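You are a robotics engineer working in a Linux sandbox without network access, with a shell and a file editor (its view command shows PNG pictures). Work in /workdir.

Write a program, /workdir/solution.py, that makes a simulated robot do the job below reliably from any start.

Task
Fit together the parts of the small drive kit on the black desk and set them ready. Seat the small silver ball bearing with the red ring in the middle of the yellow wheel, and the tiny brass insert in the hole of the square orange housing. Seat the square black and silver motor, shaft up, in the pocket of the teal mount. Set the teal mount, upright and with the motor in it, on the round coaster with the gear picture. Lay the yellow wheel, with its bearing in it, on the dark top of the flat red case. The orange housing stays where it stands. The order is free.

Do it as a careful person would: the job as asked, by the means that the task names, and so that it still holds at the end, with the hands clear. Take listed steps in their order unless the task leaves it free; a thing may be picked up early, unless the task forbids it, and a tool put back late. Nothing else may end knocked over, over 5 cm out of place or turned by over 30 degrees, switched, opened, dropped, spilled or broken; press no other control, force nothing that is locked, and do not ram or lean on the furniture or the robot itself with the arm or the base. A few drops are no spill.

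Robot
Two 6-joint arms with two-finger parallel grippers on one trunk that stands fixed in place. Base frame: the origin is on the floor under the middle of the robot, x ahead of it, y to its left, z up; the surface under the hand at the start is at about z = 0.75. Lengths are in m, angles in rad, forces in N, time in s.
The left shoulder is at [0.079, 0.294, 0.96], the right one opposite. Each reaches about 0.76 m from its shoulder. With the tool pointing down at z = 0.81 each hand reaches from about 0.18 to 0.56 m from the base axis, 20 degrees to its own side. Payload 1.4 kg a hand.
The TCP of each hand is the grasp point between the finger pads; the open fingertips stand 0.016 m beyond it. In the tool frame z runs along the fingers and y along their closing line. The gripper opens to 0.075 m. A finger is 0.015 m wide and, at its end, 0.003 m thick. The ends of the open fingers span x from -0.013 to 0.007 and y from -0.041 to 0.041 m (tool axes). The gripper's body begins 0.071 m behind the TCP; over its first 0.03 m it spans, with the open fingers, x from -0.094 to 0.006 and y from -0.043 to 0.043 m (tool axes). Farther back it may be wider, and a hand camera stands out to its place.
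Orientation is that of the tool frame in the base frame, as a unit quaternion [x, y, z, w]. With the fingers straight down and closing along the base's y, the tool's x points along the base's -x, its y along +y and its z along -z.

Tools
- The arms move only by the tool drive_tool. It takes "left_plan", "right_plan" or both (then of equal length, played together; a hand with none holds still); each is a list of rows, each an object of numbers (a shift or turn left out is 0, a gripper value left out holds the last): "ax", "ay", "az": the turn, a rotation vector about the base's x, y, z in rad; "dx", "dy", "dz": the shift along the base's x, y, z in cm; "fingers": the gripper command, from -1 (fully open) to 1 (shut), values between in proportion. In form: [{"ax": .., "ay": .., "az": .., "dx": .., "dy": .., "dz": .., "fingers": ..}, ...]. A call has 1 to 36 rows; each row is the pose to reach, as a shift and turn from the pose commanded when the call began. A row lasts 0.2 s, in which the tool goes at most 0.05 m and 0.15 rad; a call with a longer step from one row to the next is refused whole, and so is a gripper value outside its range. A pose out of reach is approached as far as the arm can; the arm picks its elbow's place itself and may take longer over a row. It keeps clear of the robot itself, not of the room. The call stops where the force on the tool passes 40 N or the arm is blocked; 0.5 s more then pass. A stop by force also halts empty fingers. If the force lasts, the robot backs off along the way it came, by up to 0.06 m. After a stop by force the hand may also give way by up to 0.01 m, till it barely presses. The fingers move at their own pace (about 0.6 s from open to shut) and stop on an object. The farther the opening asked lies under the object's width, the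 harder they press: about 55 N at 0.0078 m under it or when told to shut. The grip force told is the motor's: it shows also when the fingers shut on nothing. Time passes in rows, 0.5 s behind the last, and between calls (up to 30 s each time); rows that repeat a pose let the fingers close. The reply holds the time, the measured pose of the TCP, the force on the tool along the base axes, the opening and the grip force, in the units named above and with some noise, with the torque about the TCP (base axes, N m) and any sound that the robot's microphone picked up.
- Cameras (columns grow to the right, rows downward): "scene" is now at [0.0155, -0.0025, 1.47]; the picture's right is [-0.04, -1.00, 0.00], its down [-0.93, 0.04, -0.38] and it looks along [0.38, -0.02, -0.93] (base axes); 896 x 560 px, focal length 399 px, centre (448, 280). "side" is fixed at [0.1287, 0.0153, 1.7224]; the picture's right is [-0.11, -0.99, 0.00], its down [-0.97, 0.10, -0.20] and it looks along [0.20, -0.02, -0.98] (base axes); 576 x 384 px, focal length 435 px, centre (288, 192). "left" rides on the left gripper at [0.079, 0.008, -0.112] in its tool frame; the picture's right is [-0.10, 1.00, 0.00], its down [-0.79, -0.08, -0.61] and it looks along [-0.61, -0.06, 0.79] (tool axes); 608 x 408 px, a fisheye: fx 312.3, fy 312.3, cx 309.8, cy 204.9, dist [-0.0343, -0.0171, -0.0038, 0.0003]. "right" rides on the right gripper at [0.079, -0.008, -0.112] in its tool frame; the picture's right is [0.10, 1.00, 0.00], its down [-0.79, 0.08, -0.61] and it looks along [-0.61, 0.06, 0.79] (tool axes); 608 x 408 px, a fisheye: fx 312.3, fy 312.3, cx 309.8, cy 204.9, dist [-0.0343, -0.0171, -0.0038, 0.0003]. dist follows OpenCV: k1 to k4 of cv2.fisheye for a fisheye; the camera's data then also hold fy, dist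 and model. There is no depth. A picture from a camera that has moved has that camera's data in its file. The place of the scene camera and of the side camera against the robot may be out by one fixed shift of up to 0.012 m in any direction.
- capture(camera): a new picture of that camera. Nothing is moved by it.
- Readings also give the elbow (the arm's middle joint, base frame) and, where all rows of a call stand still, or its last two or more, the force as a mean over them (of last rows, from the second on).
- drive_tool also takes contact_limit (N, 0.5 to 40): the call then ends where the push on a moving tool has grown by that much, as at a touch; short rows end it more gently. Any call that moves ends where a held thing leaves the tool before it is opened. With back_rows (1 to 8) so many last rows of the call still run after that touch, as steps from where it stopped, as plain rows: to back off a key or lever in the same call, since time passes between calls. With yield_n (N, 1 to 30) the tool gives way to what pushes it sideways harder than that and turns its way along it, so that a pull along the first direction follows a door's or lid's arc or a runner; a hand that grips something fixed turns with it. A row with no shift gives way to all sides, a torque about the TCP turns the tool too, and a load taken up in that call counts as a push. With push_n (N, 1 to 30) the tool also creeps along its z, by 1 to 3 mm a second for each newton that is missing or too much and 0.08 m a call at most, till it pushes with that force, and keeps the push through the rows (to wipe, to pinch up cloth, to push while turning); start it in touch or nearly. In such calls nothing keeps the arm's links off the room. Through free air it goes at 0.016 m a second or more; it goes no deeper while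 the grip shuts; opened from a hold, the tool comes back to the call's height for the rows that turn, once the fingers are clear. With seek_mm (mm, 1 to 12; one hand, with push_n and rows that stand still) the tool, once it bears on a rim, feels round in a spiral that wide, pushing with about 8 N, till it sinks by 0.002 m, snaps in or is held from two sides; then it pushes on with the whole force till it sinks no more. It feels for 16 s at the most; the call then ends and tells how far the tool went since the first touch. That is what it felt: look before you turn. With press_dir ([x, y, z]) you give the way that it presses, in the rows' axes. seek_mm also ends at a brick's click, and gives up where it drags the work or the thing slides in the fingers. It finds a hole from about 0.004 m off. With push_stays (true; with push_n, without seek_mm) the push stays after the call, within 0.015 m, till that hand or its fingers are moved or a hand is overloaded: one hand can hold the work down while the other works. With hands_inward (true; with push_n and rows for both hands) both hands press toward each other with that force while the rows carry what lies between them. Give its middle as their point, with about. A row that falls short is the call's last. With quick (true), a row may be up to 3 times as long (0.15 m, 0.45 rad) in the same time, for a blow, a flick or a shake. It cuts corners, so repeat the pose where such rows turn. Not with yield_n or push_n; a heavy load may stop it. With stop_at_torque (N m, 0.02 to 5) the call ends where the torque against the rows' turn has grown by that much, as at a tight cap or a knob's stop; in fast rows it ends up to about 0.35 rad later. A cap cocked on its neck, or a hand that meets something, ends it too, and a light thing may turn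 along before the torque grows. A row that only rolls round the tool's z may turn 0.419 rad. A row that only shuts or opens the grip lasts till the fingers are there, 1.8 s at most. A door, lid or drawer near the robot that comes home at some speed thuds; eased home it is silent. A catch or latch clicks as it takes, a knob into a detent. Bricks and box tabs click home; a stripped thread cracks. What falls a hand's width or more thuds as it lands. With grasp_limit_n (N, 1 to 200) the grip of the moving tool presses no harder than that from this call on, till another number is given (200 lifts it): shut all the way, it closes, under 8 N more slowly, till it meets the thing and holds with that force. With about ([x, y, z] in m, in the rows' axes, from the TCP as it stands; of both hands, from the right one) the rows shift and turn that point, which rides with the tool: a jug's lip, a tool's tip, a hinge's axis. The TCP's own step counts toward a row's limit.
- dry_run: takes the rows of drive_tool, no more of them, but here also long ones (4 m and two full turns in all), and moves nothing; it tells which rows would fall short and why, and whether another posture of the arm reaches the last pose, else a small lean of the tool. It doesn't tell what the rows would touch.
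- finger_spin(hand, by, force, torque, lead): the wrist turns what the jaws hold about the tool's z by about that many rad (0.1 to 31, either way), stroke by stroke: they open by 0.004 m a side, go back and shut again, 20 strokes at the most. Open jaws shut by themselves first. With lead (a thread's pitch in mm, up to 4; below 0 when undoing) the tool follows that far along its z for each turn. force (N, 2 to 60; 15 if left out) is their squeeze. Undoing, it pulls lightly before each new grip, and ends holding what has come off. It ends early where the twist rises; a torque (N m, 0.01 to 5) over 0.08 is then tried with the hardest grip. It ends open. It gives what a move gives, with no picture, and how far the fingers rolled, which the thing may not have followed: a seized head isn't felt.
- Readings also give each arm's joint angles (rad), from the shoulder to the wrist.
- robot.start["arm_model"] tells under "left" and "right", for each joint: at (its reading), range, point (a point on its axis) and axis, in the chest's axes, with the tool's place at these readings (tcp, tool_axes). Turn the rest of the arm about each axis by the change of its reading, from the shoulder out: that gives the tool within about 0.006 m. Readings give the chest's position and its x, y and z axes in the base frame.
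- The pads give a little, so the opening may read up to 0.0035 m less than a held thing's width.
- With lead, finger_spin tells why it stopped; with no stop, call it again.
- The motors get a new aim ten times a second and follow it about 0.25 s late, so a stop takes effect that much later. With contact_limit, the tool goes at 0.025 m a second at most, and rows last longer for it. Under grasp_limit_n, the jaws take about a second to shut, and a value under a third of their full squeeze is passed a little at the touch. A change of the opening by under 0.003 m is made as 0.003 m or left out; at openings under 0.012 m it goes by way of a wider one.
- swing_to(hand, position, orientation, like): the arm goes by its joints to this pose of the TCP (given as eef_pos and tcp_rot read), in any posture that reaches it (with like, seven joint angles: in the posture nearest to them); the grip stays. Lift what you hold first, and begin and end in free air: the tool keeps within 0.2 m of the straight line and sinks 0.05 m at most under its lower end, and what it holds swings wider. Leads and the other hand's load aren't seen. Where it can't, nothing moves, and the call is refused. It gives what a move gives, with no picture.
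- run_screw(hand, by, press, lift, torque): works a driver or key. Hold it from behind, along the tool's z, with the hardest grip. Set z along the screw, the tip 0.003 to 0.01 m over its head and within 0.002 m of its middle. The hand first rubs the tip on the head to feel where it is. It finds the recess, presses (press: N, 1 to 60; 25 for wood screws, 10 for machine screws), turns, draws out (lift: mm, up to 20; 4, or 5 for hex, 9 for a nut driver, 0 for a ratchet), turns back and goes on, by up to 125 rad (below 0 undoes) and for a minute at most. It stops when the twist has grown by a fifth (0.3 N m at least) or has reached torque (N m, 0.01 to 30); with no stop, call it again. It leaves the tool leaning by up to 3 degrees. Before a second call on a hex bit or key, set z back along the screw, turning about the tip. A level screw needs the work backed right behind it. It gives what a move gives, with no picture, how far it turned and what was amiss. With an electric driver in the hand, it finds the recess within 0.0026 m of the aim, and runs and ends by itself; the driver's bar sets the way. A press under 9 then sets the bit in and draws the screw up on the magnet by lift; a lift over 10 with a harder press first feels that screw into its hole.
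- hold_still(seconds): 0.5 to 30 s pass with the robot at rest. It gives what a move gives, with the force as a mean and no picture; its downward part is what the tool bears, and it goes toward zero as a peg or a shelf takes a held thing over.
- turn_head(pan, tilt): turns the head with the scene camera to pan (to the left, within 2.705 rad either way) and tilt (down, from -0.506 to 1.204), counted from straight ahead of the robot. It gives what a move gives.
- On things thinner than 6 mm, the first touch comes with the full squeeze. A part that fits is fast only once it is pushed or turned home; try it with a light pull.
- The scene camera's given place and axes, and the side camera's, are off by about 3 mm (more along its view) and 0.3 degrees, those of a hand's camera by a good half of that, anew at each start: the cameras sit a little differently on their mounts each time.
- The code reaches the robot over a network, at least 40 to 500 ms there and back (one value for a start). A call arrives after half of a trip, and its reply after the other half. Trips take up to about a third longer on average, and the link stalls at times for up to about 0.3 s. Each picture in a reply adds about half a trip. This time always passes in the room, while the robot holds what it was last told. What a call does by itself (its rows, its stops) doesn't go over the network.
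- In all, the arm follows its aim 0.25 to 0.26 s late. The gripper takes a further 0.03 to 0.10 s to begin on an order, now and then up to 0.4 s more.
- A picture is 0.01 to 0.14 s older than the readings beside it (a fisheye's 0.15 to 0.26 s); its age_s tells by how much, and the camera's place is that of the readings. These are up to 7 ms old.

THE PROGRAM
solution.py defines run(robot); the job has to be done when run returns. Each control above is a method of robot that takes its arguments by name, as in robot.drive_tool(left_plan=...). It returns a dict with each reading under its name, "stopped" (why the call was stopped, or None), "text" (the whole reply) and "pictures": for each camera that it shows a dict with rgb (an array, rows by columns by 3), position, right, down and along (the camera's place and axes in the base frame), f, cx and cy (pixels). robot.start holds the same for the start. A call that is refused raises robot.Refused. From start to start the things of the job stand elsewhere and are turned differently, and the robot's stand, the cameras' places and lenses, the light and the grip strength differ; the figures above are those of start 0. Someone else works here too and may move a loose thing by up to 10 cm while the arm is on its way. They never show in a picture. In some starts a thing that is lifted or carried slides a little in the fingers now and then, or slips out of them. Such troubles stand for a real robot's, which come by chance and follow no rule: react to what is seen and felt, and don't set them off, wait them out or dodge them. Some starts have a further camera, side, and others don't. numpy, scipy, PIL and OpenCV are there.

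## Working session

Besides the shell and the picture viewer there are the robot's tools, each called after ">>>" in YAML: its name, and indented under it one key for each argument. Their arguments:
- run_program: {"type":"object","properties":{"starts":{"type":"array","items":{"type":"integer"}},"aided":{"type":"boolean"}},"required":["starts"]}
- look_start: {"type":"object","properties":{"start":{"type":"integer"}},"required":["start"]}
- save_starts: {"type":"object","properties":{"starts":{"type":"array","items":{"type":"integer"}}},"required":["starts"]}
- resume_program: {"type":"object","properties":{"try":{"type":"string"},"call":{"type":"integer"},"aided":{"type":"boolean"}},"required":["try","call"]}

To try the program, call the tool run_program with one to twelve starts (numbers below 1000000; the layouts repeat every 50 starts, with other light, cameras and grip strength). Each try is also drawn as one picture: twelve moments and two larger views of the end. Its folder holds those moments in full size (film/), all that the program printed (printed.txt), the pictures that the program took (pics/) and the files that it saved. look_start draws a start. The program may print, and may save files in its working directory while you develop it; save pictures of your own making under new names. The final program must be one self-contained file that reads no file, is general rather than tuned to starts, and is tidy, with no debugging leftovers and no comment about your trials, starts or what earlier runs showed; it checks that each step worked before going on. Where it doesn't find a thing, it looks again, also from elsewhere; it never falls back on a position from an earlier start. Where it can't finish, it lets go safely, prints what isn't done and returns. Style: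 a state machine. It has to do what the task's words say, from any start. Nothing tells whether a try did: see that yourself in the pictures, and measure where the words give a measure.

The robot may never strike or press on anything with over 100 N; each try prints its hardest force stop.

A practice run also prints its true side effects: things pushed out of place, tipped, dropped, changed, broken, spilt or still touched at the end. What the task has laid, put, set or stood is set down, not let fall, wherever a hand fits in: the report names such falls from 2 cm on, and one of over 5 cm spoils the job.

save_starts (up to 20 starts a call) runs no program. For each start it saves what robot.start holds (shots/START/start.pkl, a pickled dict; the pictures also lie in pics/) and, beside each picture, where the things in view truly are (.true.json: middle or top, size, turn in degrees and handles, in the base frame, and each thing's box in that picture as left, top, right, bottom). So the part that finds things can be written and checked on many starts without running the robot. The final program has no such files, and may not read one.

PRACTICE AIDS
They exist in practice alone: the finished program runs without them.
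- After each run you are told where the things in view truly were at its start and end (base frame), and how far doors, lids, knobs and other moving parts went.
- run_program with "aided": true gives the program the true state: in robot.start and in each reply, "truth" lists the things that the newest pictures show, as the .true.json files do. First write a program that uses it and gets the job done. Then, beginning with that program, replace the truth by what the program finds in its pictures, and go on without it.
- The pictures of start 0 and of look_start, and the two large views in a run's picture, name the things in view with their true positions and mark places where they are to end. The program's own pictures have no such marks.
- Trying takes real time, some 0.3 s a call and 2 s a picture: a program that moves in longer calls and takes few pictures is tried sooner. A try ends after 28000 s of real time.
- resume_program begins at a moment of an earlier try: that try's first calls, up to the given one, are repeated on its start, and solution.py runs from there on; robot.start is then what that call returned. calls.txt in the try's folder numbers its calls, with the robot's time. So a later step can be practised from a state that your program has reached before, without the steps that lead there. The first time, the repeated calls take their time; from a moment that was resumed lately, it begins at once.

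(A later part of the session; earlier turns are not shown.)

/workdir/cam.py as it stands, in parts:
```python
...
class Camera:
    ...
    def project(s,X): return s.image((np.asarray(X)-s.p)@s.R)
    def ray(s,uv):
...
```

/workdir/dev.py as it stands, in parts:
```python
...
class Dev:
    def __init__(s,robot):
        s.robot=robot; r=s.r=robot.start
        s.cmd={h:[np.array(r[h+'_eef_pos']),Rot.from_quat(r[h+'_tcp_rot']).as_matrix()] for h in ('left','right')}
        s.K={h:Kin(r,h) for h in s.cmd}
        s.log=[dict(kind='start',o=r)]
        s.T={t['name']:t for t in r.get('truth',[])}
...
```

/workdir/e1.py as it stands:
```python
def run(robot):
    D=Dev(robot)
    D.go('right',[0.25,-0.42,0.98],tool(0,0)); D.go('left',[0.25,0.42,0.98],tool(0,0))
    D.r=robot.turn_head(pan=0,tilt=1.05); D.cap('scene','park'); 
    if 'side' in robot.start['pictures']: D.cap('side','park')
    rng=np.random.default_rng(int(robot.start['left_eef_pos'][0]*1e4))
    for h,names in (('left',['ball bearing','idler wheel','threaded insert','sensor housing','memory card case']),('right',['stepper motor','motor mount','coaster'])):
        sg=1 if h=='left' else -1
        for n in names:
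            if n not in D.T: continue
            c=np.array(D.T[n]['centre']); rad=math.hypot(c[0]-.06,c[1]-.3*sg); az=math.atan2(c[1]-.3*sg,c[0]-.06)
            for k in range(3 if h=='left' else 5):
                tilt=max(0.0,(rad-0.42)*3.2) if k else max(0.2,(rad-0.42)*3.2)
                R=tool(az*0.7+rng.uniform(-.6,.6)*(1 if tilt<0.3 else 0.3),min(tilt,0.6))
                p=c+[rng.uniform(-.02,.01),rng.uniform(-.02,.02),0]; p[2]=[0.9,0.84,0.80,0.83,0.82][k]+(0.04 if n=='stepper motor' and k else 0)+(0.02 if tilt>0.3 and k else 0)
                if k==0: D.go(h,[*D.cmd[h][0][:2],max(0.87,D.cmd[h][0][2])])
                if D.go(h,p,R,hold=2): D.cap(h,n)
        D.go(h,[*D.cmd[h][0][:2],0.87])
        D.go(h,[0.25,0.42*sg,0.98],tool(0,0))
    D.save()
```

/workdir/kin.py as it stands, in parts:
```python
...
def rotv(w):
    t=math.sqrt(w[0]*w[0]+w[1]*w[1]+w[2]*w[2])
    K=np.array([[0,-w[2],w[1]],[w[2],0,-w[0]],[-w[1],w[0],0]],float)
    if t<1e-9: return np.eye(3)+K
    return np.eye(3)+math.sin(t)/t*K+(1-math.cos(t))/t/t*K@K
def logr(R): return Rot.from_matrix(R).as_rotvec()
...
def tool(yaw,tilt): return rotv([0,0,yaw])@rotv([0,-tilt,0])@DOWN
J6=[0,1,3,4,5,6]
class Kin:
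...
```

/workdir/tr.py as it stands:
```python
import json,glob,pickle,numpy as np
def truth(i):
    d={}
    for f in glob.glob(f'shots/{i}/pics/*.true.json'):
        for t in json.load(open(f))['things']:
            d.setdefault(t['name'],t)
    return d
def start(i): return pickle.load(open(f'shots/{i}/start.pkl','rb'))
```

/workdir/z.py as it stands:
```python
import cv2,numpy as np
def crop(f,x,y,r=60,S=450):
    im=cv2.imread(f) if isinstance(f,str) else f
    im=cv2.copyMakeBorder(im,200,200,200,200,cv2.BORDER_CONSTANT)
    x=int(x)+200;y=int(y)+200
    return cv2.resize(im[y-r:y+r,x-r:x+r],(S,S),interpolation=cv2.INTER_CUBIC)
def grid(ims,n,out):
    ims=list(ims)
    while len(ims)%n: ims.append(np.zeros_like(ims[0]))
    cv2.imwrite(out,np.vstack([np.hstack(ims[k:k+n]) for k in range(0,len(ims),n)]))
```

View /workdir/v/a.png

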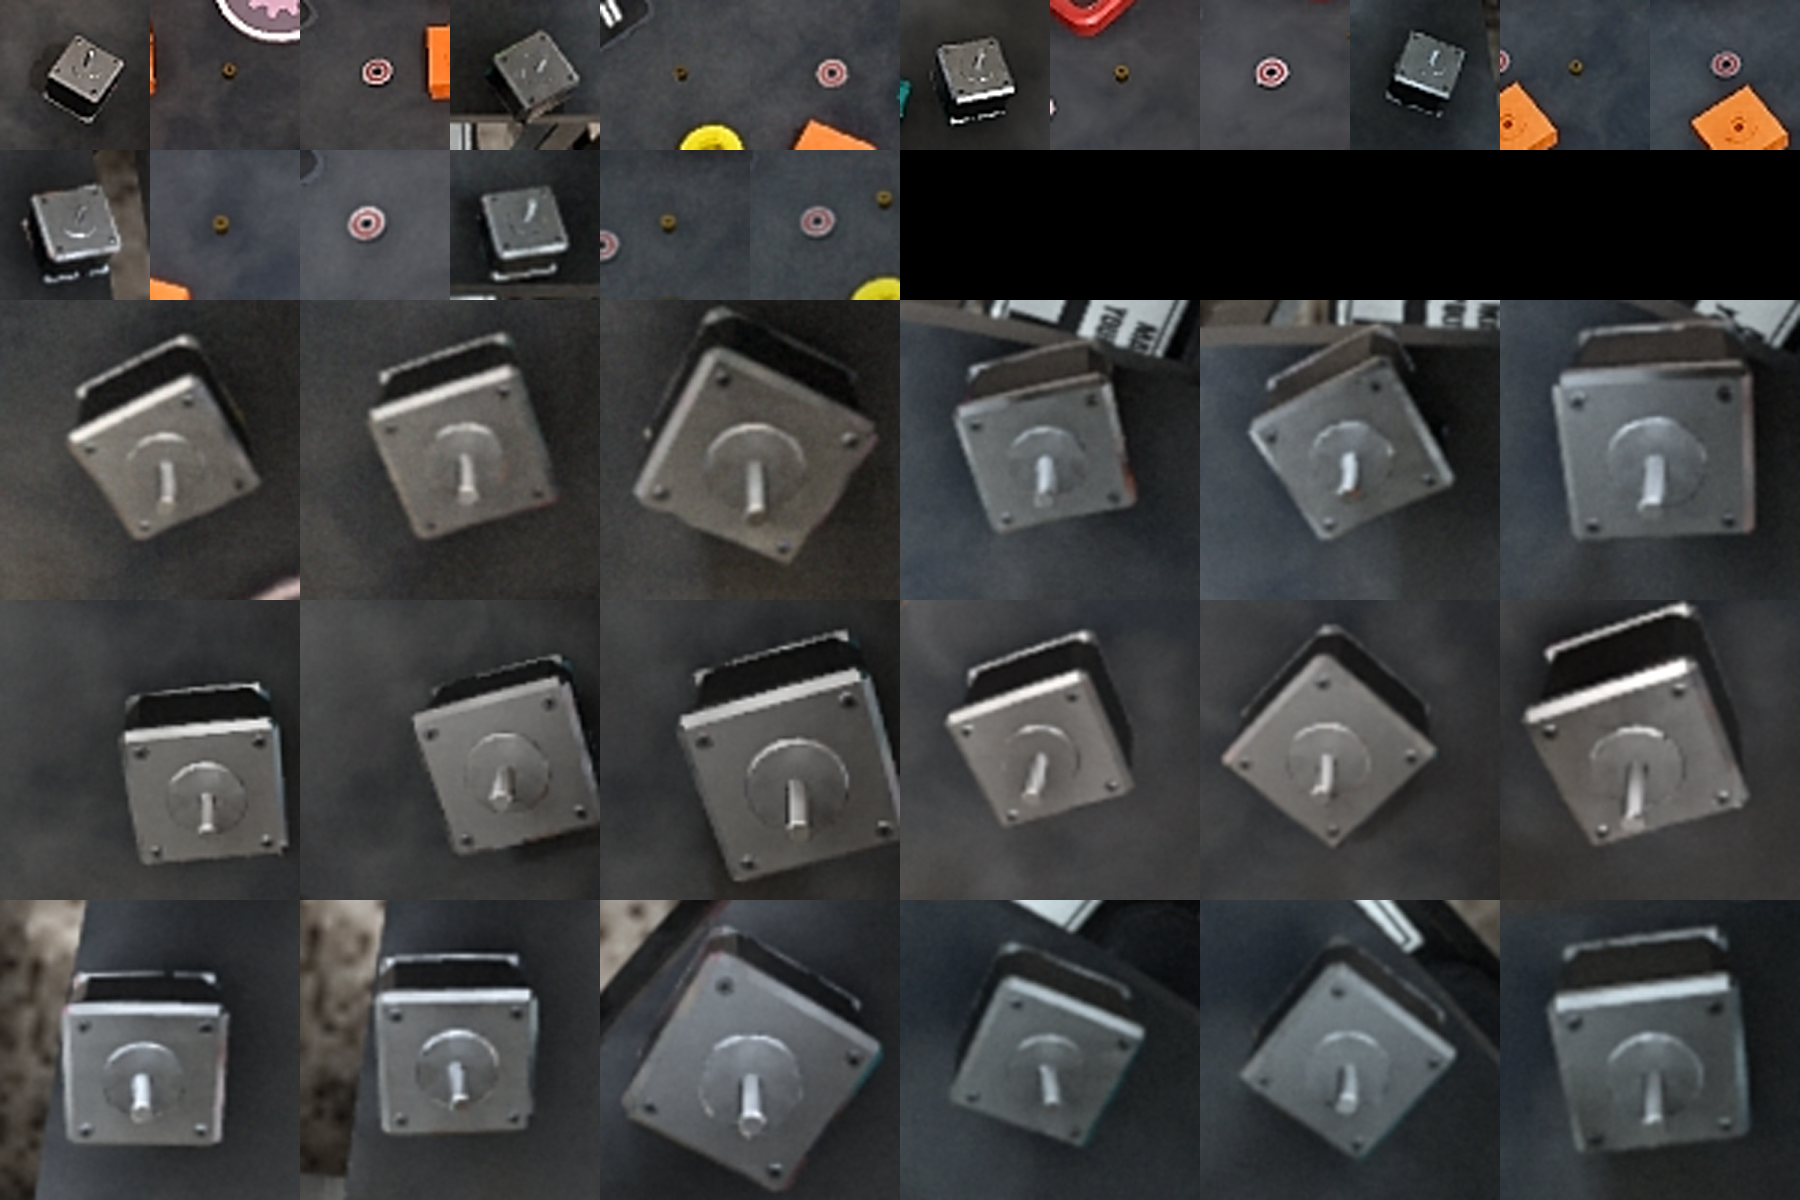

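```bash
cd /workdir
cat > vis.py <<'E'
from cam import *
DESK=0.75; UP=np.array([0,0,1.])
CH={'yellow':(.5,.5,-1),'orange':(1,0,-1),'teal':(-1,.5,.5),'red':(1,-.5,-.5),'grey':(.33,.34,.33),'warm':(.7,.3,0)}
CN=list(CH)
def circle(r,n=32,c=(0,0)):
    a=(np.arange(n)+.5)*2*np.pi/n; N=np.c_[np.cos(a),np.sin(a)]; return N*r+c,N
def rect(a,b,n=8,cut=3):
    P=[];N=[]
    for (u,v,nx,ny) in ((a,b,1,0),(b,a,0,1),(a,b,-1,0),(b,a,0,-1)):
        t=np.linspace(-v+cut,v-cut,n); P.append(np.c_[nx*u-ny*t,ny*u+nx*t]); N.append(np.tile([nx,ny],(n,1)))
    return np.vstack(P),np.vstack(N).astype(float)
def prism(outline,z0,z1):
    P,N=outline; N,i=np.unique(N.round(6),axis=0,return_index=True)
    return np.vstack([np.c_[N,0*N[:,0],(P[i]*N).sum(1)/1000],[0,0,1,z1/1000],[0,0,-1,-z0/1000]])
class Shape:
    def __init__(s,solids,edges,turn=0):
        s.solids=solids; s.turn=turn; s.groups=[e[0] for e in edges]
        s.P=np.vstack([np.c_[o[0],np.full(len(o[0]),z)]/1000 for _,o,z,_,_,_ in edges])
        s.N=np.vstack([np.c_[o[1],np.zeros(len(o[1]))] for _,o,*_ in edges])
        rep=lambda f:np.concatenate([np.full(len(e[1][0]),f(i,e)) for i,e in enumerate(edges)])
        s.g=rep(lambda i,e:i); s.ch=rep(lambda i,e:CN.index(e[3])); s.sign=rep(lambda i,e:e[4]); s.side=rep(lambda i,e:e[5])
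        s.r=np.hypot(*s.P[:,:2].T).max(); s.hgt=s.P[:,2].max()
def holes():
    o=[circle(1.5,6,(x,y)) for x in (-15.5,15.5) for y in (-15.5,15.5)]
    return np.vstack([a for a,b in o]),np.vstack([b for a,b in o])
FAR,NEAR,ALL=-1,1,0
SH={
'wheel':Shape([prism(circle(22,16),0,16)],[('top',circle(22),16,'yellow',1,FAR),('bot',circle(22),0,'yellow',1,NEAR),('bore',circle(11.6,24),16,'warm',-1,ALL)]),
'housing':Shape([prism(rect(25,25),0,20),prism(circle(11,16),20,23.5)],[('top',rect(25,25),20,'orange',1,FAR),('bot',rect(25,25),0,'orange',1,NEAR),('hole',circle(5,20),23.5,'warm',-1,ALL)],np.pi/2),
'mount':Shape([prism(rect(45,28),0,5),prism(rect(27,28),5,25)],[('top',rect(27,28),25,'teal',1,FAR),('ftop',rect(45,28,12),5,'teal',1,FAR),('bot',rect(45,28,12),0,'teal',1,NEAR),('rim',rect(22,22),25,'teal',-1,ALL)],np.pi),
'coaster':Shape([prism(circle(50,16),0,8)],[('top',circle(50,40),8,'grey',1,FAR),('ring',circle(44,40),8,'grey',-1,ALL)]),
'case':Shape([prism(rect(62,35),0,20)],[('top',rect(62,35,8,15),17,'red',1,FAR),('bot',rect(62,35,8,15),1,'red',1,NEAR),('lid',rect(54,27,8,12),20,'red',-1,ALL)],np.pi),
'bearing':Shape([prism(circle(11,16),0,7)],[('top',circle(11,24),7,'grey',1,FAR),('red',circle(8.8,24),7,'red',1,ALL),('redin',circle(6,16),7,'red',-1,ALL),('hole',circle(4,12),7,'grey',-1,ALL)]),
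'insert':Shape([prism(circle(4.4,16),0,9)],[('top',circle(4.4,20),9,'orange',1,ALL),('hole',circle(1.7,10),9,'warm',-1,ALL)]),
'motor':Shape([prism(rect(21,21),0,38),prism(circle(2.5,8),38,60)],[('top',rect(21,21),38,'grey',1,FAR),('cap',rect(21,21),31,'grey',1,NEAR),('holes',holes(),38,'grey',-1,ALL)],np.pi/2),
}
TN={'wheel':'idler wheel','housing':'sensor housing','mount':'motor mount','coaster':'coaster','case':'memory card case','bearing':'ball bearing','insert':'threaded insert','motor':'stepper motor'}
def crossing(planes,R,p,eye,X,margin):
    o=(eye-p)@R; d=(X-eye)@R
    den=d@planes[:,:3].T; num=planes[:,3]+margin-planes[:,:3]@o
    t=num/np.where(np.abs(den)<1e-12,1e-12,den)
    t0=np.where(den<0,t,0).max(1); t1=np.where(den>=0,t,9).min(1)
    return np.where(t0<t1,t0,np.inf)
def hull(pts):
    from scipy.spatial import ConvexHull
    E=np.unique(ConvexHull(np.array(pts)/1000).equations.round(6),axis=0); return E*[1,1,1,-1]
def finger(sg): return hull([(x,sg*y,z) for x,y,z in [(2,0,16),(-10,0,16),(2,3,16),(-10,3,16),(6,0,-60),(-60,0,-60),(6,20,-60),(-60,20,-60),(6,0,-75),(6,20,-75),(-60,0,-75),(-60,20,-75)]])
FING=[finger(1),finger(-1)]; PALM=hull([(x,y,z) for x in (-94,8) for y in (-50,50) for z in (-66,-140)])
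def hand_solids(R,p,w): return [(FING[0],R,p+R[:,1]*w/2),(FING[1],R,p-R[:,1]*w/2),(PALM,R,p)]
class View(Camera):
    def __init__(s,pic):
        super().__init__(pic); s._c={}; s.blocks=[]
    def chan(s,k):
        if k not in s._c: s._c[k]=s.rgb.astype(np.float32)@np.float32(CH[CN[k]])
        return s._c[k]
    def grad(s,k):
        if ('g',k) not in s._c:
            b=cv2.GaussianBlur(s.chan(k),(0,0),0.9); g=np.dstack([cv2.Sobel(b,-1,1,0,scale=1/8),cv2.Sobel(b,-1,0,1,scale=1/8)])
            s._c['g',k]=g/(np.linalg.norm(g,axis=2,keepdims=True)+3.0)
        return s._c['g',k]
    def outline(s,sh,R,p,others=()):
        X=sh.P@R.T+p; N=sh.N@R.T; e=s.p-X; dist=np.linalg.norm(e,axis=1); facing=(N*e).sum(1)/dist
        ok=(sh.side==0)|(facing*sh.side>0.03*(sh.side>0))
        uv=s.project(X); t=s.project(X+np.cross(R[:,2],N)*1e-4)-uv
        n=np.c_[-t[:,1],t[:,0]]; n/=np.linalg.norm(n,axis=1)[:,None]+1e-12
        n*=np.sign(((s.project(X+N*1e-4)-uv)*n).sum(1))[:,None]
        Y=X+N*(sh.side!=0)[:,None]*0.002
        for pl in sh.solids:
            c=crossing(pl,R,p,s.p,Y,-0.0003); ok&=np.where(sh.side==0,c>1,np.isinf(c))
        ok&=(uv[:,0]>3)&(uv[:,1]>3)&(uv[:,0]<s.w-4)&(uv[:,1]<s.h-4)
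        if s.k is not None: ok&=np.linalg.norm(uv-s.c,axis=1)<292
        for pl,Ro,po in list(others)+s.blocks: ok&=crossing(pl,Ro,po,s.p,X,0.001)>1
        return np.flatnonzero(ok),X[ok],uv[ok],n[ok]
    def slide(s,sh,i,uv,n,reach):
        S=np.zeros((2*reach+1,2*reach+1),np.float32)
        for k in np.unique(sh.ch[i]):
            if ('p',k) not in s._c: s._c['p',k]=np.pad(s.grad(k),((90,90),(90,90),(0,0)))
            G=s._c['p',k]; m=sh.ch[i]==k
            for (u,v),d in zip(np.rint(uv[m]).astype(int)+90,(-n[m]*sh.sign[i][m,None]).astype(np.float32)):
                S+=G[v-reach:v+reach+1,u-reach:u+reach+1]@d
        return S/len(i)
    def edges(s,sh,i,uv,n,reach):
        t=np.arange(-reach-2.5,reach+2.51,0.25); prof=np.zeros((len(i),len(t)),np.float32); tg=np.c_[-n[:,1],n[:,0]]
        for k in np.unique(sh.ch[i]):
            m=sh.ch[i]==k
            for o in (-.7,0,.7):
                Q=((uv[m]+tg[m]*o)[:,None]+n[m][:,None]*t[:,None]).astype(np.float32)
                prof[m]+=cv2.remap(s.chan(k),Q[...,0],Q[...,1],cv2.INTER_CUBIC,borderMode=cv2.BORDER_REPLICATE)/3
        from scipy.ndimage import gaussian_filter1d
        g=-gaussian_filter1d(prof,2.6,axis=1,order=1,mode='nearest')*4*sh.sign[i][:,None]
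        peak=(g[:,1:-1]>g[:,:-2])&(g[:,1:-1]>=g[:,2:])&(np.abs(t[1:-1])<=reach)&(g[:,1:-1]>2.5)
        sc=np.where(peak,np.sqrt(np.abs(g[:,1:-1]))/(1+(t[1:-1]/(0.6*reach))**2),0); j=sc.argmax(1)+1; r=np.arange(len(i))
        a,b,c=g[r,j-1],g[r,j],g[r,j+1]; off=t[j]+0.125*(a-c)/np.minimum(a-2*b+c,-1e-6)
        return np.where(sc.max(1)>0,off,0),np.where(sc.max(1)>0,b,0)
    def slope(s,X,n):
        uv=s.project(X); return np.stack([((s.project(X+e*1e-5)-uv)*n).sum(1)/1e-5 for e in np.eye(3)],1)
def rz(a): return rotv([0,0,a])
E
cat > cal.py <<'E'
from vis import *; from z import *; import pickle,glob,sys
np.set_printoptions(precision=2,suppress=True,linewidth=200)
def pose_of(t): return rz(np.radians(t['yaw'])),np.array([t['centre'][0],t['centre'][1],0.75])
def load(f):
    L=pickle.load(open(f,'rb')); T={}; out=[]
    for e in L:
        for t in e['o'].get('truth',[]): T[t['name']]=t
        if e['kind']!='cap' or e['c'] not in ('left','right'): continue
        v=View(e['o']['pictures'][e['c']]); h=e['c']; r=e['r']
        v.hand=h; v.q=np.array(r[h+'_joint angles'])[J6]; v.Rt=Rot.from_quat(r[h+'_tcp_rot']).as_matrix(); v.pt=np.array(r[h+'_eef_pos']); v.wd=r[h+'_gripper_width']
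        v.R0=v.R.copy(); v.p0=v.p.copy(); v.T={n:T[TN[n]] for n in SH if TN[n] in T}; v.tag=e['tag']; v.K=Kin(L[0]['o'],h); v.force=r[h+'_wrist_force']
        out.append(v)
    return out
def setblocks(v):
    D=v.R@v.R0.T; v.blocks=hand_solids(D@v.Rt,v.p+D@(v.pt-v.p0),v.wd)
def others(P,n): return [(pl,*P[m]) for m in P if m!=n for pl in SH[m].solids]
def fit(v,P):
    for reach in (40,8):
        setblocks(v); A=[];b=[]
        for n in ('wheel','housing','mount','coaster','case','bearing'):
            if n not in P: continue
            i,X,uv,nn=v.outline(SH[n],*P[n],others(P,n))
            if len(i)<20: continue
            S=v.slide(SH[n],i,uv,nn,reach); j=np.unravel_index(S.argmax(),S.shape)
            if S.max()<0.45: continue
            c=X.mean(0)[None]
            for d,o in (((1,0),j[1]-reach),((0,1),j[0]-reach)):
                g=v.slope(c,np.array([d]))[0]; A.append(-np.r_[g,np.cross(c[0]-v.p,g)]/1.5); b.append(o/1.5)
        if not A: return False
        A=np.array(A);b=np.array(b); w=np.ones(len(b))
        for _ in range(5):
            x=np.linalg.solve(A.T@(A*w[:,None])+np.diag([1/.008**2]*3+[1/.05**2]*3),A.T@(b*w)); w=1/(1+((A@x-b)/2)**2)
        v.p=v.p+x[:3]; v.R=rotv(x[3:])@v.R
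    for reach in (4,3,2,2):
        setblocks(v); M=measure(v,P,reach)
        A=np.vstack([m['Jc'] for m in M]); b=np.concatenate([m['off'] for m in M]); w0=np.concatenate([m['w'] for m in M]); w=w0
        for _ in range(4):
            x=np.linalg.solve(A.T@(A*w[:,None])+np.diag([1/.008**2]*3+[1/.05**2]*3),A.T@(b*w)); w=w0/(1+((A@x-b)/0.8)**2)
        v.p=v.p+x[:3]; v.R=rotv(x[3:])@v.R
    return True
def measure(v,P,reach):
    M=[]
    for n in P:
        i,X,uv,nn=v.outline(SH[n],*P[n],others(P,n))
        if len(i)<8: continue
        off,st=v.edges(SH[n],i,uv,nn,reach); g=v.slope(X,nn)
        M.append(dict(n=n,i=i,X=X,uv=uv,nn=nn,off=off,w=st**2/(st**2+25),g=g,Jc=-np.c_[g,np.cross(X-v.p,g)]))
    return M
def draw(v,P,z=3,M=None):
    im=cv2.resize(v.rgb[...,::-1],None,fx=z,fy=z,interpolation=cv2.INTER_CUBIC)
    for m in M or measure(v,P,2):
        for u,n,o,w in zip(m['uv'],m['nn'],m['off'],m['w']):
            cv2.circle(im,tuple(np.rint(((u+.5)*z-.5)*8).astype(int)),10,(0,255,0) if w>0 and abs(o)<.7 else (255,0,255),-1,cv2.LINE_AA,3)
    for pl,R,p in v.blocks:
        from scipy.spatial import HalfspaceIntersection
        yy,xx=np.mgrid[0:v.h:2,0:v.w:2]; X=v.p+v.ray(np.c_[xx.ravel(),yy.ravel()])
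        m=np.isfinite(crossing(pl,R,p,v.p,X,0)).reshape(xx.shape).astype(np.uint8)
        cs,_=cv2.findContours(m,cv2.RETR_LIST,cv2.CHAIN_APPROX_NONE); cv2.drawContours(im,[c*2*z+z//2 for c in cs],-1,(255,255,0),1)
    return im
if __name__=='__main__':
    V=load('runs/005_start23/log.pkl'); ims=[]
    for v in V:
        P={n:pose_of(t) for n,t in v.T.items()}
        ok=fit(v,P); D=v.R@v.R0.T
        print(v.hand,v.tag[:8],ok,(v.p+D@(v.pt-v.p0)-v.pt)*1000,np.degrees(logr(D)))
        v.P=P
    grid([draw(V[k],V[k].P)[:1000] for k in (11,22)],1,'v/a.png')
E
python3 cal.py
```

```text
left ball bea True [-1.82  5.8  -0.78] [ 3.07  1.32 -2.43]
left ball bea True [ 3.32  6.51 -0.21] [ 2.24  1.17 -2.63]
left ball bea True [ 0.37  4.76 -0.63] [ 2.31  1.59 -3.1 ]
left idler wh True [ 0.42  6.99 -2.53] [ 2.93  0.79 -2.65]
left idler wh True [ 3.53  8.2  -0.91] [ 2.52  0.75 -2.76]
left idler wh True [ 2.43  6.62 -0.51] [ 2.68  0.6  -2.99]
left threaded True [-0.88  5.4  -2.88] [ 3.01  0.88 -2.73]
left threaded True [ 0.08  5.56 -3.56] [ 2.84  1.09 -2.79]
left threaded True [ 1.09  8.41 -2.24] [ 3.03  1.56 -2.38]
left sensor h True [ 3.17  9.17 -4.66] [ 3.47  0.14 -2.5 ]
left sensor h True [ 1.47  7.96 -3.21] [ 2.48  0.17 -3.27]
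left sensor h True [ 1.38  8.24 -2.91] [ 2.77  0.12 -3.17]
left memory c True [-4.42  1.42 -1.44] [ 4.5   1.46 -1.57]
left memory c True [-3.97  4.32 -1.63] [ 4.4   1.16 -1.15]
left memory c True [-4.45  5.1  -3.25] [ 4.14  1.63 -1.39]
right stepper  True [-0.33 -8.89 -2.86] [-3.09  3.21  0.47]
right stepper  True [ 0.77 -8.65 -1.19] [-3.13  2.78  0.64]
right stepper  True [-1.18 -6.53  0.17] [-3.16  3.06  0.85]
right stepper  True [  2.3  -10.07   1.27] [-3.47  2.89  0.57]
right stepper  True [ 1.94 -6.71  0.86] [-3.2   3.36  1.21]
right motor mo True [  2.53 -13.25  -4.03] [-4.02  2.44  0.63]
right motor mo True [  3.59 -11.43   0.99] [-3.87  2.47  0.97]
right motor mo True [  2.26 -11.6    0.26] [-4.34  2.55  0.92]
right motor mo True [  2.46 -10.53   0.75] [-4.19  2.73  0.92]
right motor mo True [  4.42 -12.43   0.72] [-4.26  2.66  0.67]
right coaster True [-2.16 -6.55 -9.27] [-3.08  3.64  0.72]
right coaster True [ -1.12 -10.89  -8.81] [-3.21  3.75  0.57]
right coaster True [ -0.57 -11.13  -8.33] [-3.47  3.87  0.52]
right coaster True [-0.42 -7.72 -8.52] [-3.49  3.7   0.6 ]
right coaster True [  0.77 -10.12  -8.25] [-3.49  3.78  0.48]
```

View /workdir/v/a.png

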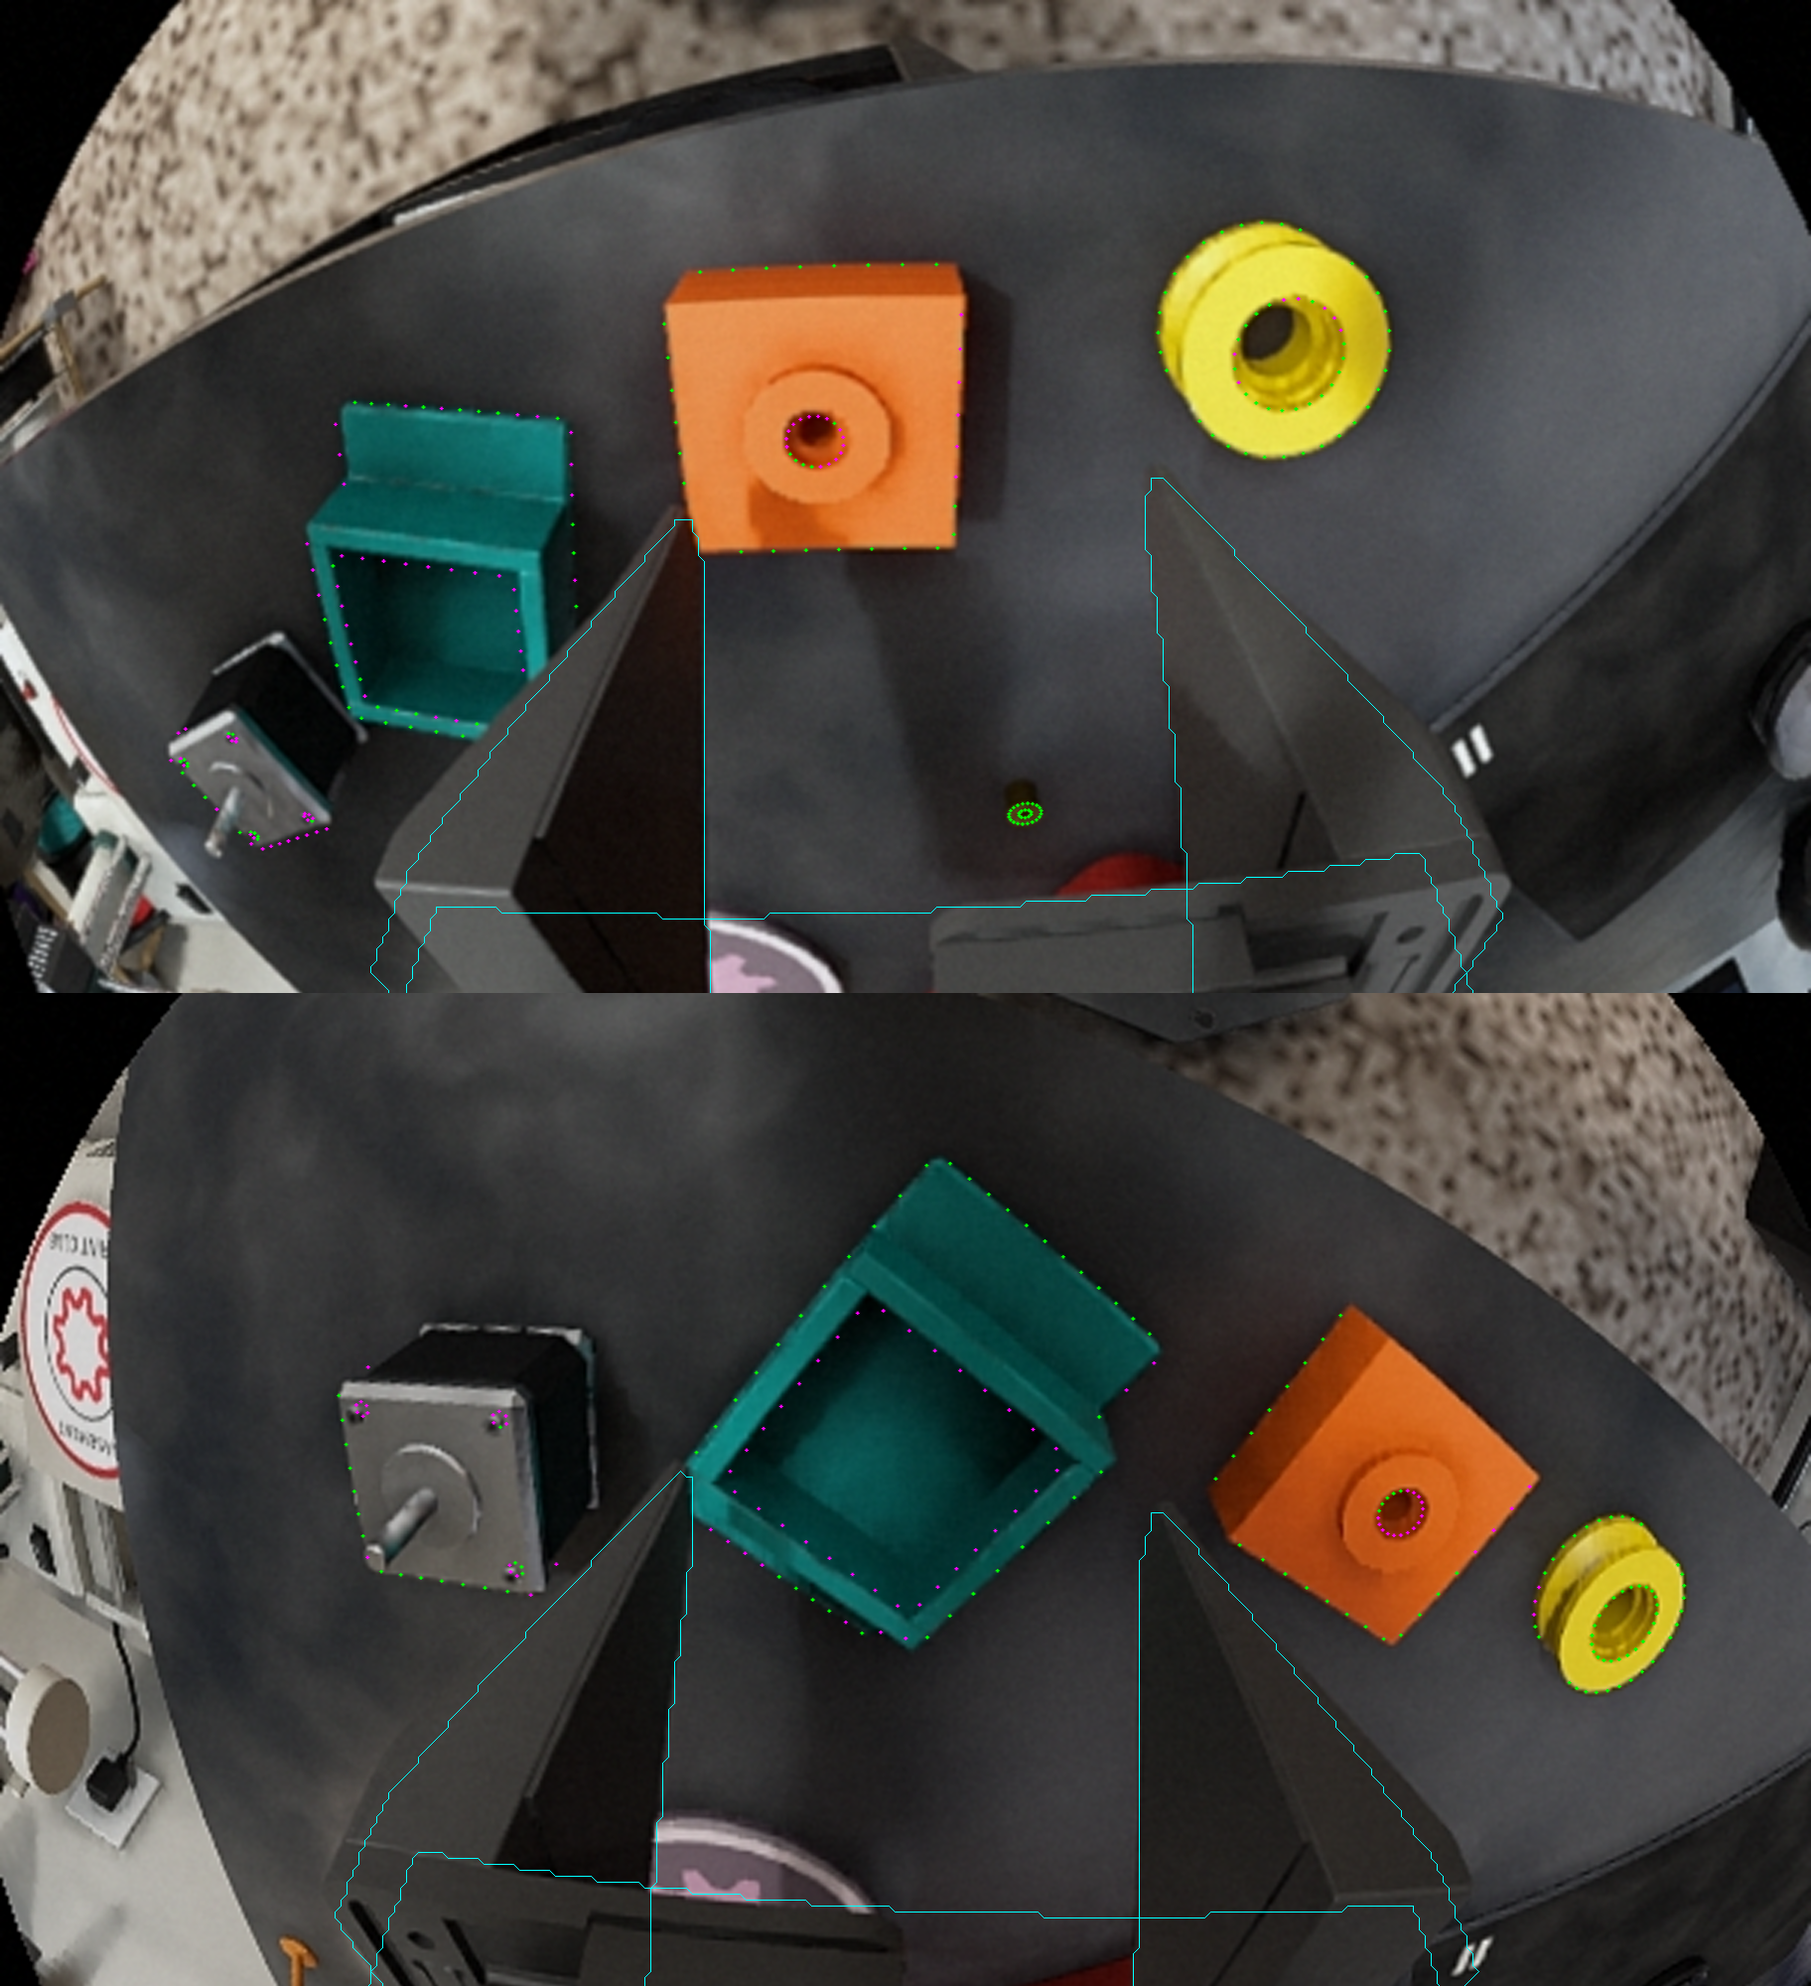

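```bash
cd /workdir; cat > ba.py <<'E'
from cal import *
import scipy.sparse as sp
V=[]
for k,f in enumerate(sorted(glob.glob('runs/005*/log.pkl'))):
    for v in load(f):
        v.run=k; V.append(v)
POSE={}
for v in V:
    v.keys={n:(v.run,n,tuple(t['centre'][:2])) for n,t in v.T.items()}
    for n,t in v.T.items(): POSE.setdefault(v.keys[n],[*t['centre'][:2],np.radians(t['yaw'])])
P0={k:np.array(p) for k,p in POSE.items()}; POSE={k:p.copy() for k,p in P0.items()}
def PP(v): return {n:(rz(POSE[k][2]),np.array([*POSE[k][:2],.75])) for n,k in v.keys.items()}
V=[v for v in V if fit(v,PP(v))]
G=[(n,g) for n in SH for g in range(len(SH[n].groups))]; gi={g:3*i for i,g in enumerate(G)}; ng=3*len(G)
pi={k:ng+3*i for i,k in enumerate(POSE)}; nv=ng+3*len(POSE); NN=nv+6*len(V); D=np.zeros(ng)
for it,reach in enumerate((4,4,3,2,2,2)):
    H=np.zeros((NN,NN)); b=np.zeros(NN); res={g:[] for g in G}
    for vi,v in enumerate(V):
        setblocks(v); P=PP(v); v.res=[]
        for m in measure(v,P,reach):
            n=m['n']; sh=SH[n]; i=m['i']; R,p=P[n]; g=m['g']; k=len(sh.groups)
            Jg=np.zeros((len(i),3*k)); r=np.arange(len(i)); dn=(g*(sh.N[i]@R.T)).sum(1)
            Jg[r,3*sh.g[i]]=dn; Jg[r,3*sh.g[i]+1]=g[:,2]
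            if n in('mount','case'): Jg[r,3*sh.g[i]+2]=dn*np.abs(sh.N[i,0])
            if n=='motor': Jg[r,3*sh.g[i]+2]=(g*((np.sign(sh.P[i])*[1,1,0])@R.T)).sum(1)*(sh.g[i]==2)
            J=np.c_[Jg,g[:,:2],np.cross(m['X']-p,g)[:,2]*(sh.turn>0),m['Jc']]
            idx=np.r_[gi[n,0]+np.arange(3*k),pi[v.keys[n]]+np.arange(3),nv+6*vi+np.arange(6)]
            w=m['w']/(1+(m['off']/(0.35*reach))**2)/0.5**2
            H[np.ix_(idx,idx)]+=J.T@(J*w[:,None]); b[idx]+=J.T@(w*m['off'])
            for a in range(k): res[n,a]+=[(o,ww) for o,ww in zip(m['off'][sh.g[i]==a],m['w'][sh.g[i]==a])]
            v.res+=list(m['off'][m['w']>.5])
    for j in range(ng): H[j,j]+=1/.002**2
    for k,j in pi.items():
        W=np.array([1/.0003**2,1/.0003**2,1/.005**2]); H[range(j,j+3),range(j,j+3)]+=W; b[j:j+3]+=W*(P0[k]-POSE[k])
    H[range(nv,NN),range(nv,NN)]+=1e3
    x=np.linalg.solve(H,b); D+=x[:ng]
    for (n,g),j in gi.items():
        sh=SH[n]; m=sh.g==g; sh.P[m]+=sh.N[m]*x[j]; sh.P[m,2]+=x[j+1]
        sh.P[m]+=(np.sign(sh.P[m])*[1,1,0] if n=='motor' else sh.N[m]*np.abs(sh.N[m,:1]))*x[j+2]
    for k,j in pi.items(): POSE[k]+=x[j:j+3]
    for vi,v in enumerate(V): j=nv+6*vi; v.p=v.p+x[j:j+3]; v.R=rotv(x[j+3:j+6])@v.R
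for (n,g),j in gi.items():
    a=np.array(res[n,g]); f=a[:,1]>.3
    print('%8s %6s dr,dz,dx'%(n,SH[n].groups[g]),D[j:j+3]*1000,'found %.2f mad %.2f'%(f.mean(),1.48*np.median(np.abs(a[f,0]))),len(a))
print('view mad',np.sort([np.median(np.abs(v.res)) for v in V])[[0,len(V)//2,-10,-3,-1]])
for v in V: v._c={}; v.P=PP(v)
pickle.dump(V,open('V.pkl','wb'))
E
time python3 ba.py
```

```text
Shell command timed out.
Tool interaction exceeded 880.0 seconds.
```

```bash

```

```text
(no output)
```

```bash
cd /workdir; pkill -f ba.py; sed -i 's/^V=\[v for v in V if fit(v,PP(v))\]/V=[v for v in V if (fit(v,PP(v)),v._c.clear())[0]]/; s/^        setblocks(v); P=PP(v); v.res=\[\]/        setblocks(v); P=PP(v); v.res=[]; V[vi-1]._c.clear()/' ba.py; export OMP_NUM_THREADS=1 OPENBLAS_NUM_THREADS=1; time timeout 400 python3 ba.py
```

```text
   wheel    top dr,dz,dx [ 0.09 -0.05  0.  ] found 0.99 mad 0.16 1452
   wheel    bot dr,dz,dx [-0.31 -0.04  0.  ] found 0.97 mad 0.41 1151
   wheel   bore dr,dz,dx [0.24 0.07 0.  ] found 0.97 mad 0.25 1953
 housing    top dr,dz,dx [0.26 0.02 0.  ] found 0.99 mad 0.17 2092
 housing    bot dr,dz,dx [ 0.03 -0.24  0.  ] found 0.98 mad 0.15 1597
 housing   hole dr,dz,dx [ 0.68 -0.08  0.  ] found 0.98 mad 0.23 2390
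   mount    top dr,dz,dx [-0.16 -0.35  1.05] found 0.99 mad 0.17 1406
   mount   ftop dr,dz,dx [-0.22 -1.93  0.04] found 0.97 mad 0.21 1931
   mount    bot dr,dz,dx [-0.08  1.54 -0.1 ] found 0.99 mad 0.28 2109Traceback (most recent call last):
  File "/workdir/ba.py", line 43, in <module>
    a=np.array(res[n,g]); f=a[:,1]>.3
                            ~^^^^^
IndexError: too many indices for array: array is 1-dimensional, but 2 were indexed

real	0m21.671s
user	0m20.405s
sys	0m1.127s
```

```bash
cd /workdir; export OMP_NUM_THREADS=1 OPENBLAS_NUM_THREADS=1; sed -i 's/Y=X+N\*(sh.side!=0)\[:,None\]\*0.002/Y=X+np.where((sh.side!=0)[:,None],N,e\/dist[:,None]*2)*0.002/; s/rect(22,22),25/rect(23.3,23.3),25/; s/rect(27,28)/rect(28,28)/g;s/circle(5,20)/circle(5.6,20)/' vis.py;  time timeout 400 python3 ba.py; python3 -c "
from cal import *
V=pickle.load(open('V.pkl','rb')); A=[]
for k,n,r in ((14,'case',110),(44,'case',110),(28,'coaster',100),(2,'bearing',30),(8,'insert',22),(11,'housing',25),(5,'wheel',50),(17,'motor',60)):
    v=V[k]; u=v.project(v.P[n][1]+[0,0,SH[n].hgt]); A.append(crop(v.rgb[...,::-1],*u,r,400))
grid(A,4,'v/a.png')
"
```

```text
   wheel    top dr,dz,dx [ 0.1  -0.09  0.  ] found 0.99 mad 0.17 1456
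   wheel    bot dr,dz,dx [-0.3  -0.09  0.  ] found 0.97 mad 0.40 1151
   wheel   bore dr,dz,dx [0.25 0.04 0.  ] found 0.97 mad 0.25 1952
 housing    top dr,dz,dx [ 0.27 -0.01  0.  ] found 0.99 mad 0.18 2092
 housing    bot dr,dz,dx [ 0.06 -0.27  0.  ] found 0.98 mad 0.16 1597
 housing   hole dr,dz,dx [ 0.08 -0.12  0.  ] found 0.98 mad 0.23 2390
   mount    top dr,dz,dx [-0.18 -0.33  0.05] found 0.99 mad 0.17 1406
   mount   ftop dr,dz,dx [-0.21 -2.01  0.03] found 0.98 mad 0.21 1848
   mount    bot dr,dz,dx [-0.02  1.6  -0.1 ] found 0.99 mad 0.28 2109
   mount    rim dr,dz,dx [-0.44 -0.68 -0.04] found 0.97 mad 0.35 3410
 coaster    top dr,dz,dx [-0.1   0.22  0.  ] found 0.99 mad 0.20 2468
 coaster   ring dr,dz,dx [ 0.44 -0.18  0.  ] found 0.99 mad 0.21 4592
    case    top dr,dz,dx [ 0.43 -0.72  0.47] found 1.00 mad 0.22 640
    case    bot dr,dz,dx [-0.12  1.54  0.6 ] found 0.98 mad 0.20 1209
    case    lid dr,dz,dx [-0.97  0.79 -0.42] found 0.99 mad 0.21 2983
 bearing    top dr,dz,dx [0.01 0.22 0.  ] found 0.99 mad 0.15 1382
 bearing    red dr,dz,dx [-0.12 -0.26  0.  ] found 0.99 mad 0.30 2692
 bearing  redin dr,dz,dx [-0.55 -0.3   0.  ] found 0.97 mad 0.61 1795
 bearing   hole dr,dz,dx [-0.6  -0.13  0.  ] found 0.99 mad 0.34 1351
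  insert    top dr,dz,dx [ 0.25 -0.36  0.  ] found 0.98 mad 0.24 2454
  insert   hole dr,dz,dx [-0.17 -0.12  0.  ] found 0.93 mad 0.14 1232
   motor    top dr,dz,dx [ 0.16 -3.65  0.  ] found 0.94 mad 0.42 909
   motor    cap dr,dz,dx [0.24 4.82 0.  ] found 0.93 mad 0.31 239
   motor  holes dr,dz,dx [-0.29  0.7  -0.04] found 0.91 mad 0.49 2139
view mad [0.09 0.16 0.23 0.27 0.37]
real	0m22.904s
user	0m21.332s
sys	0m1.568s
```

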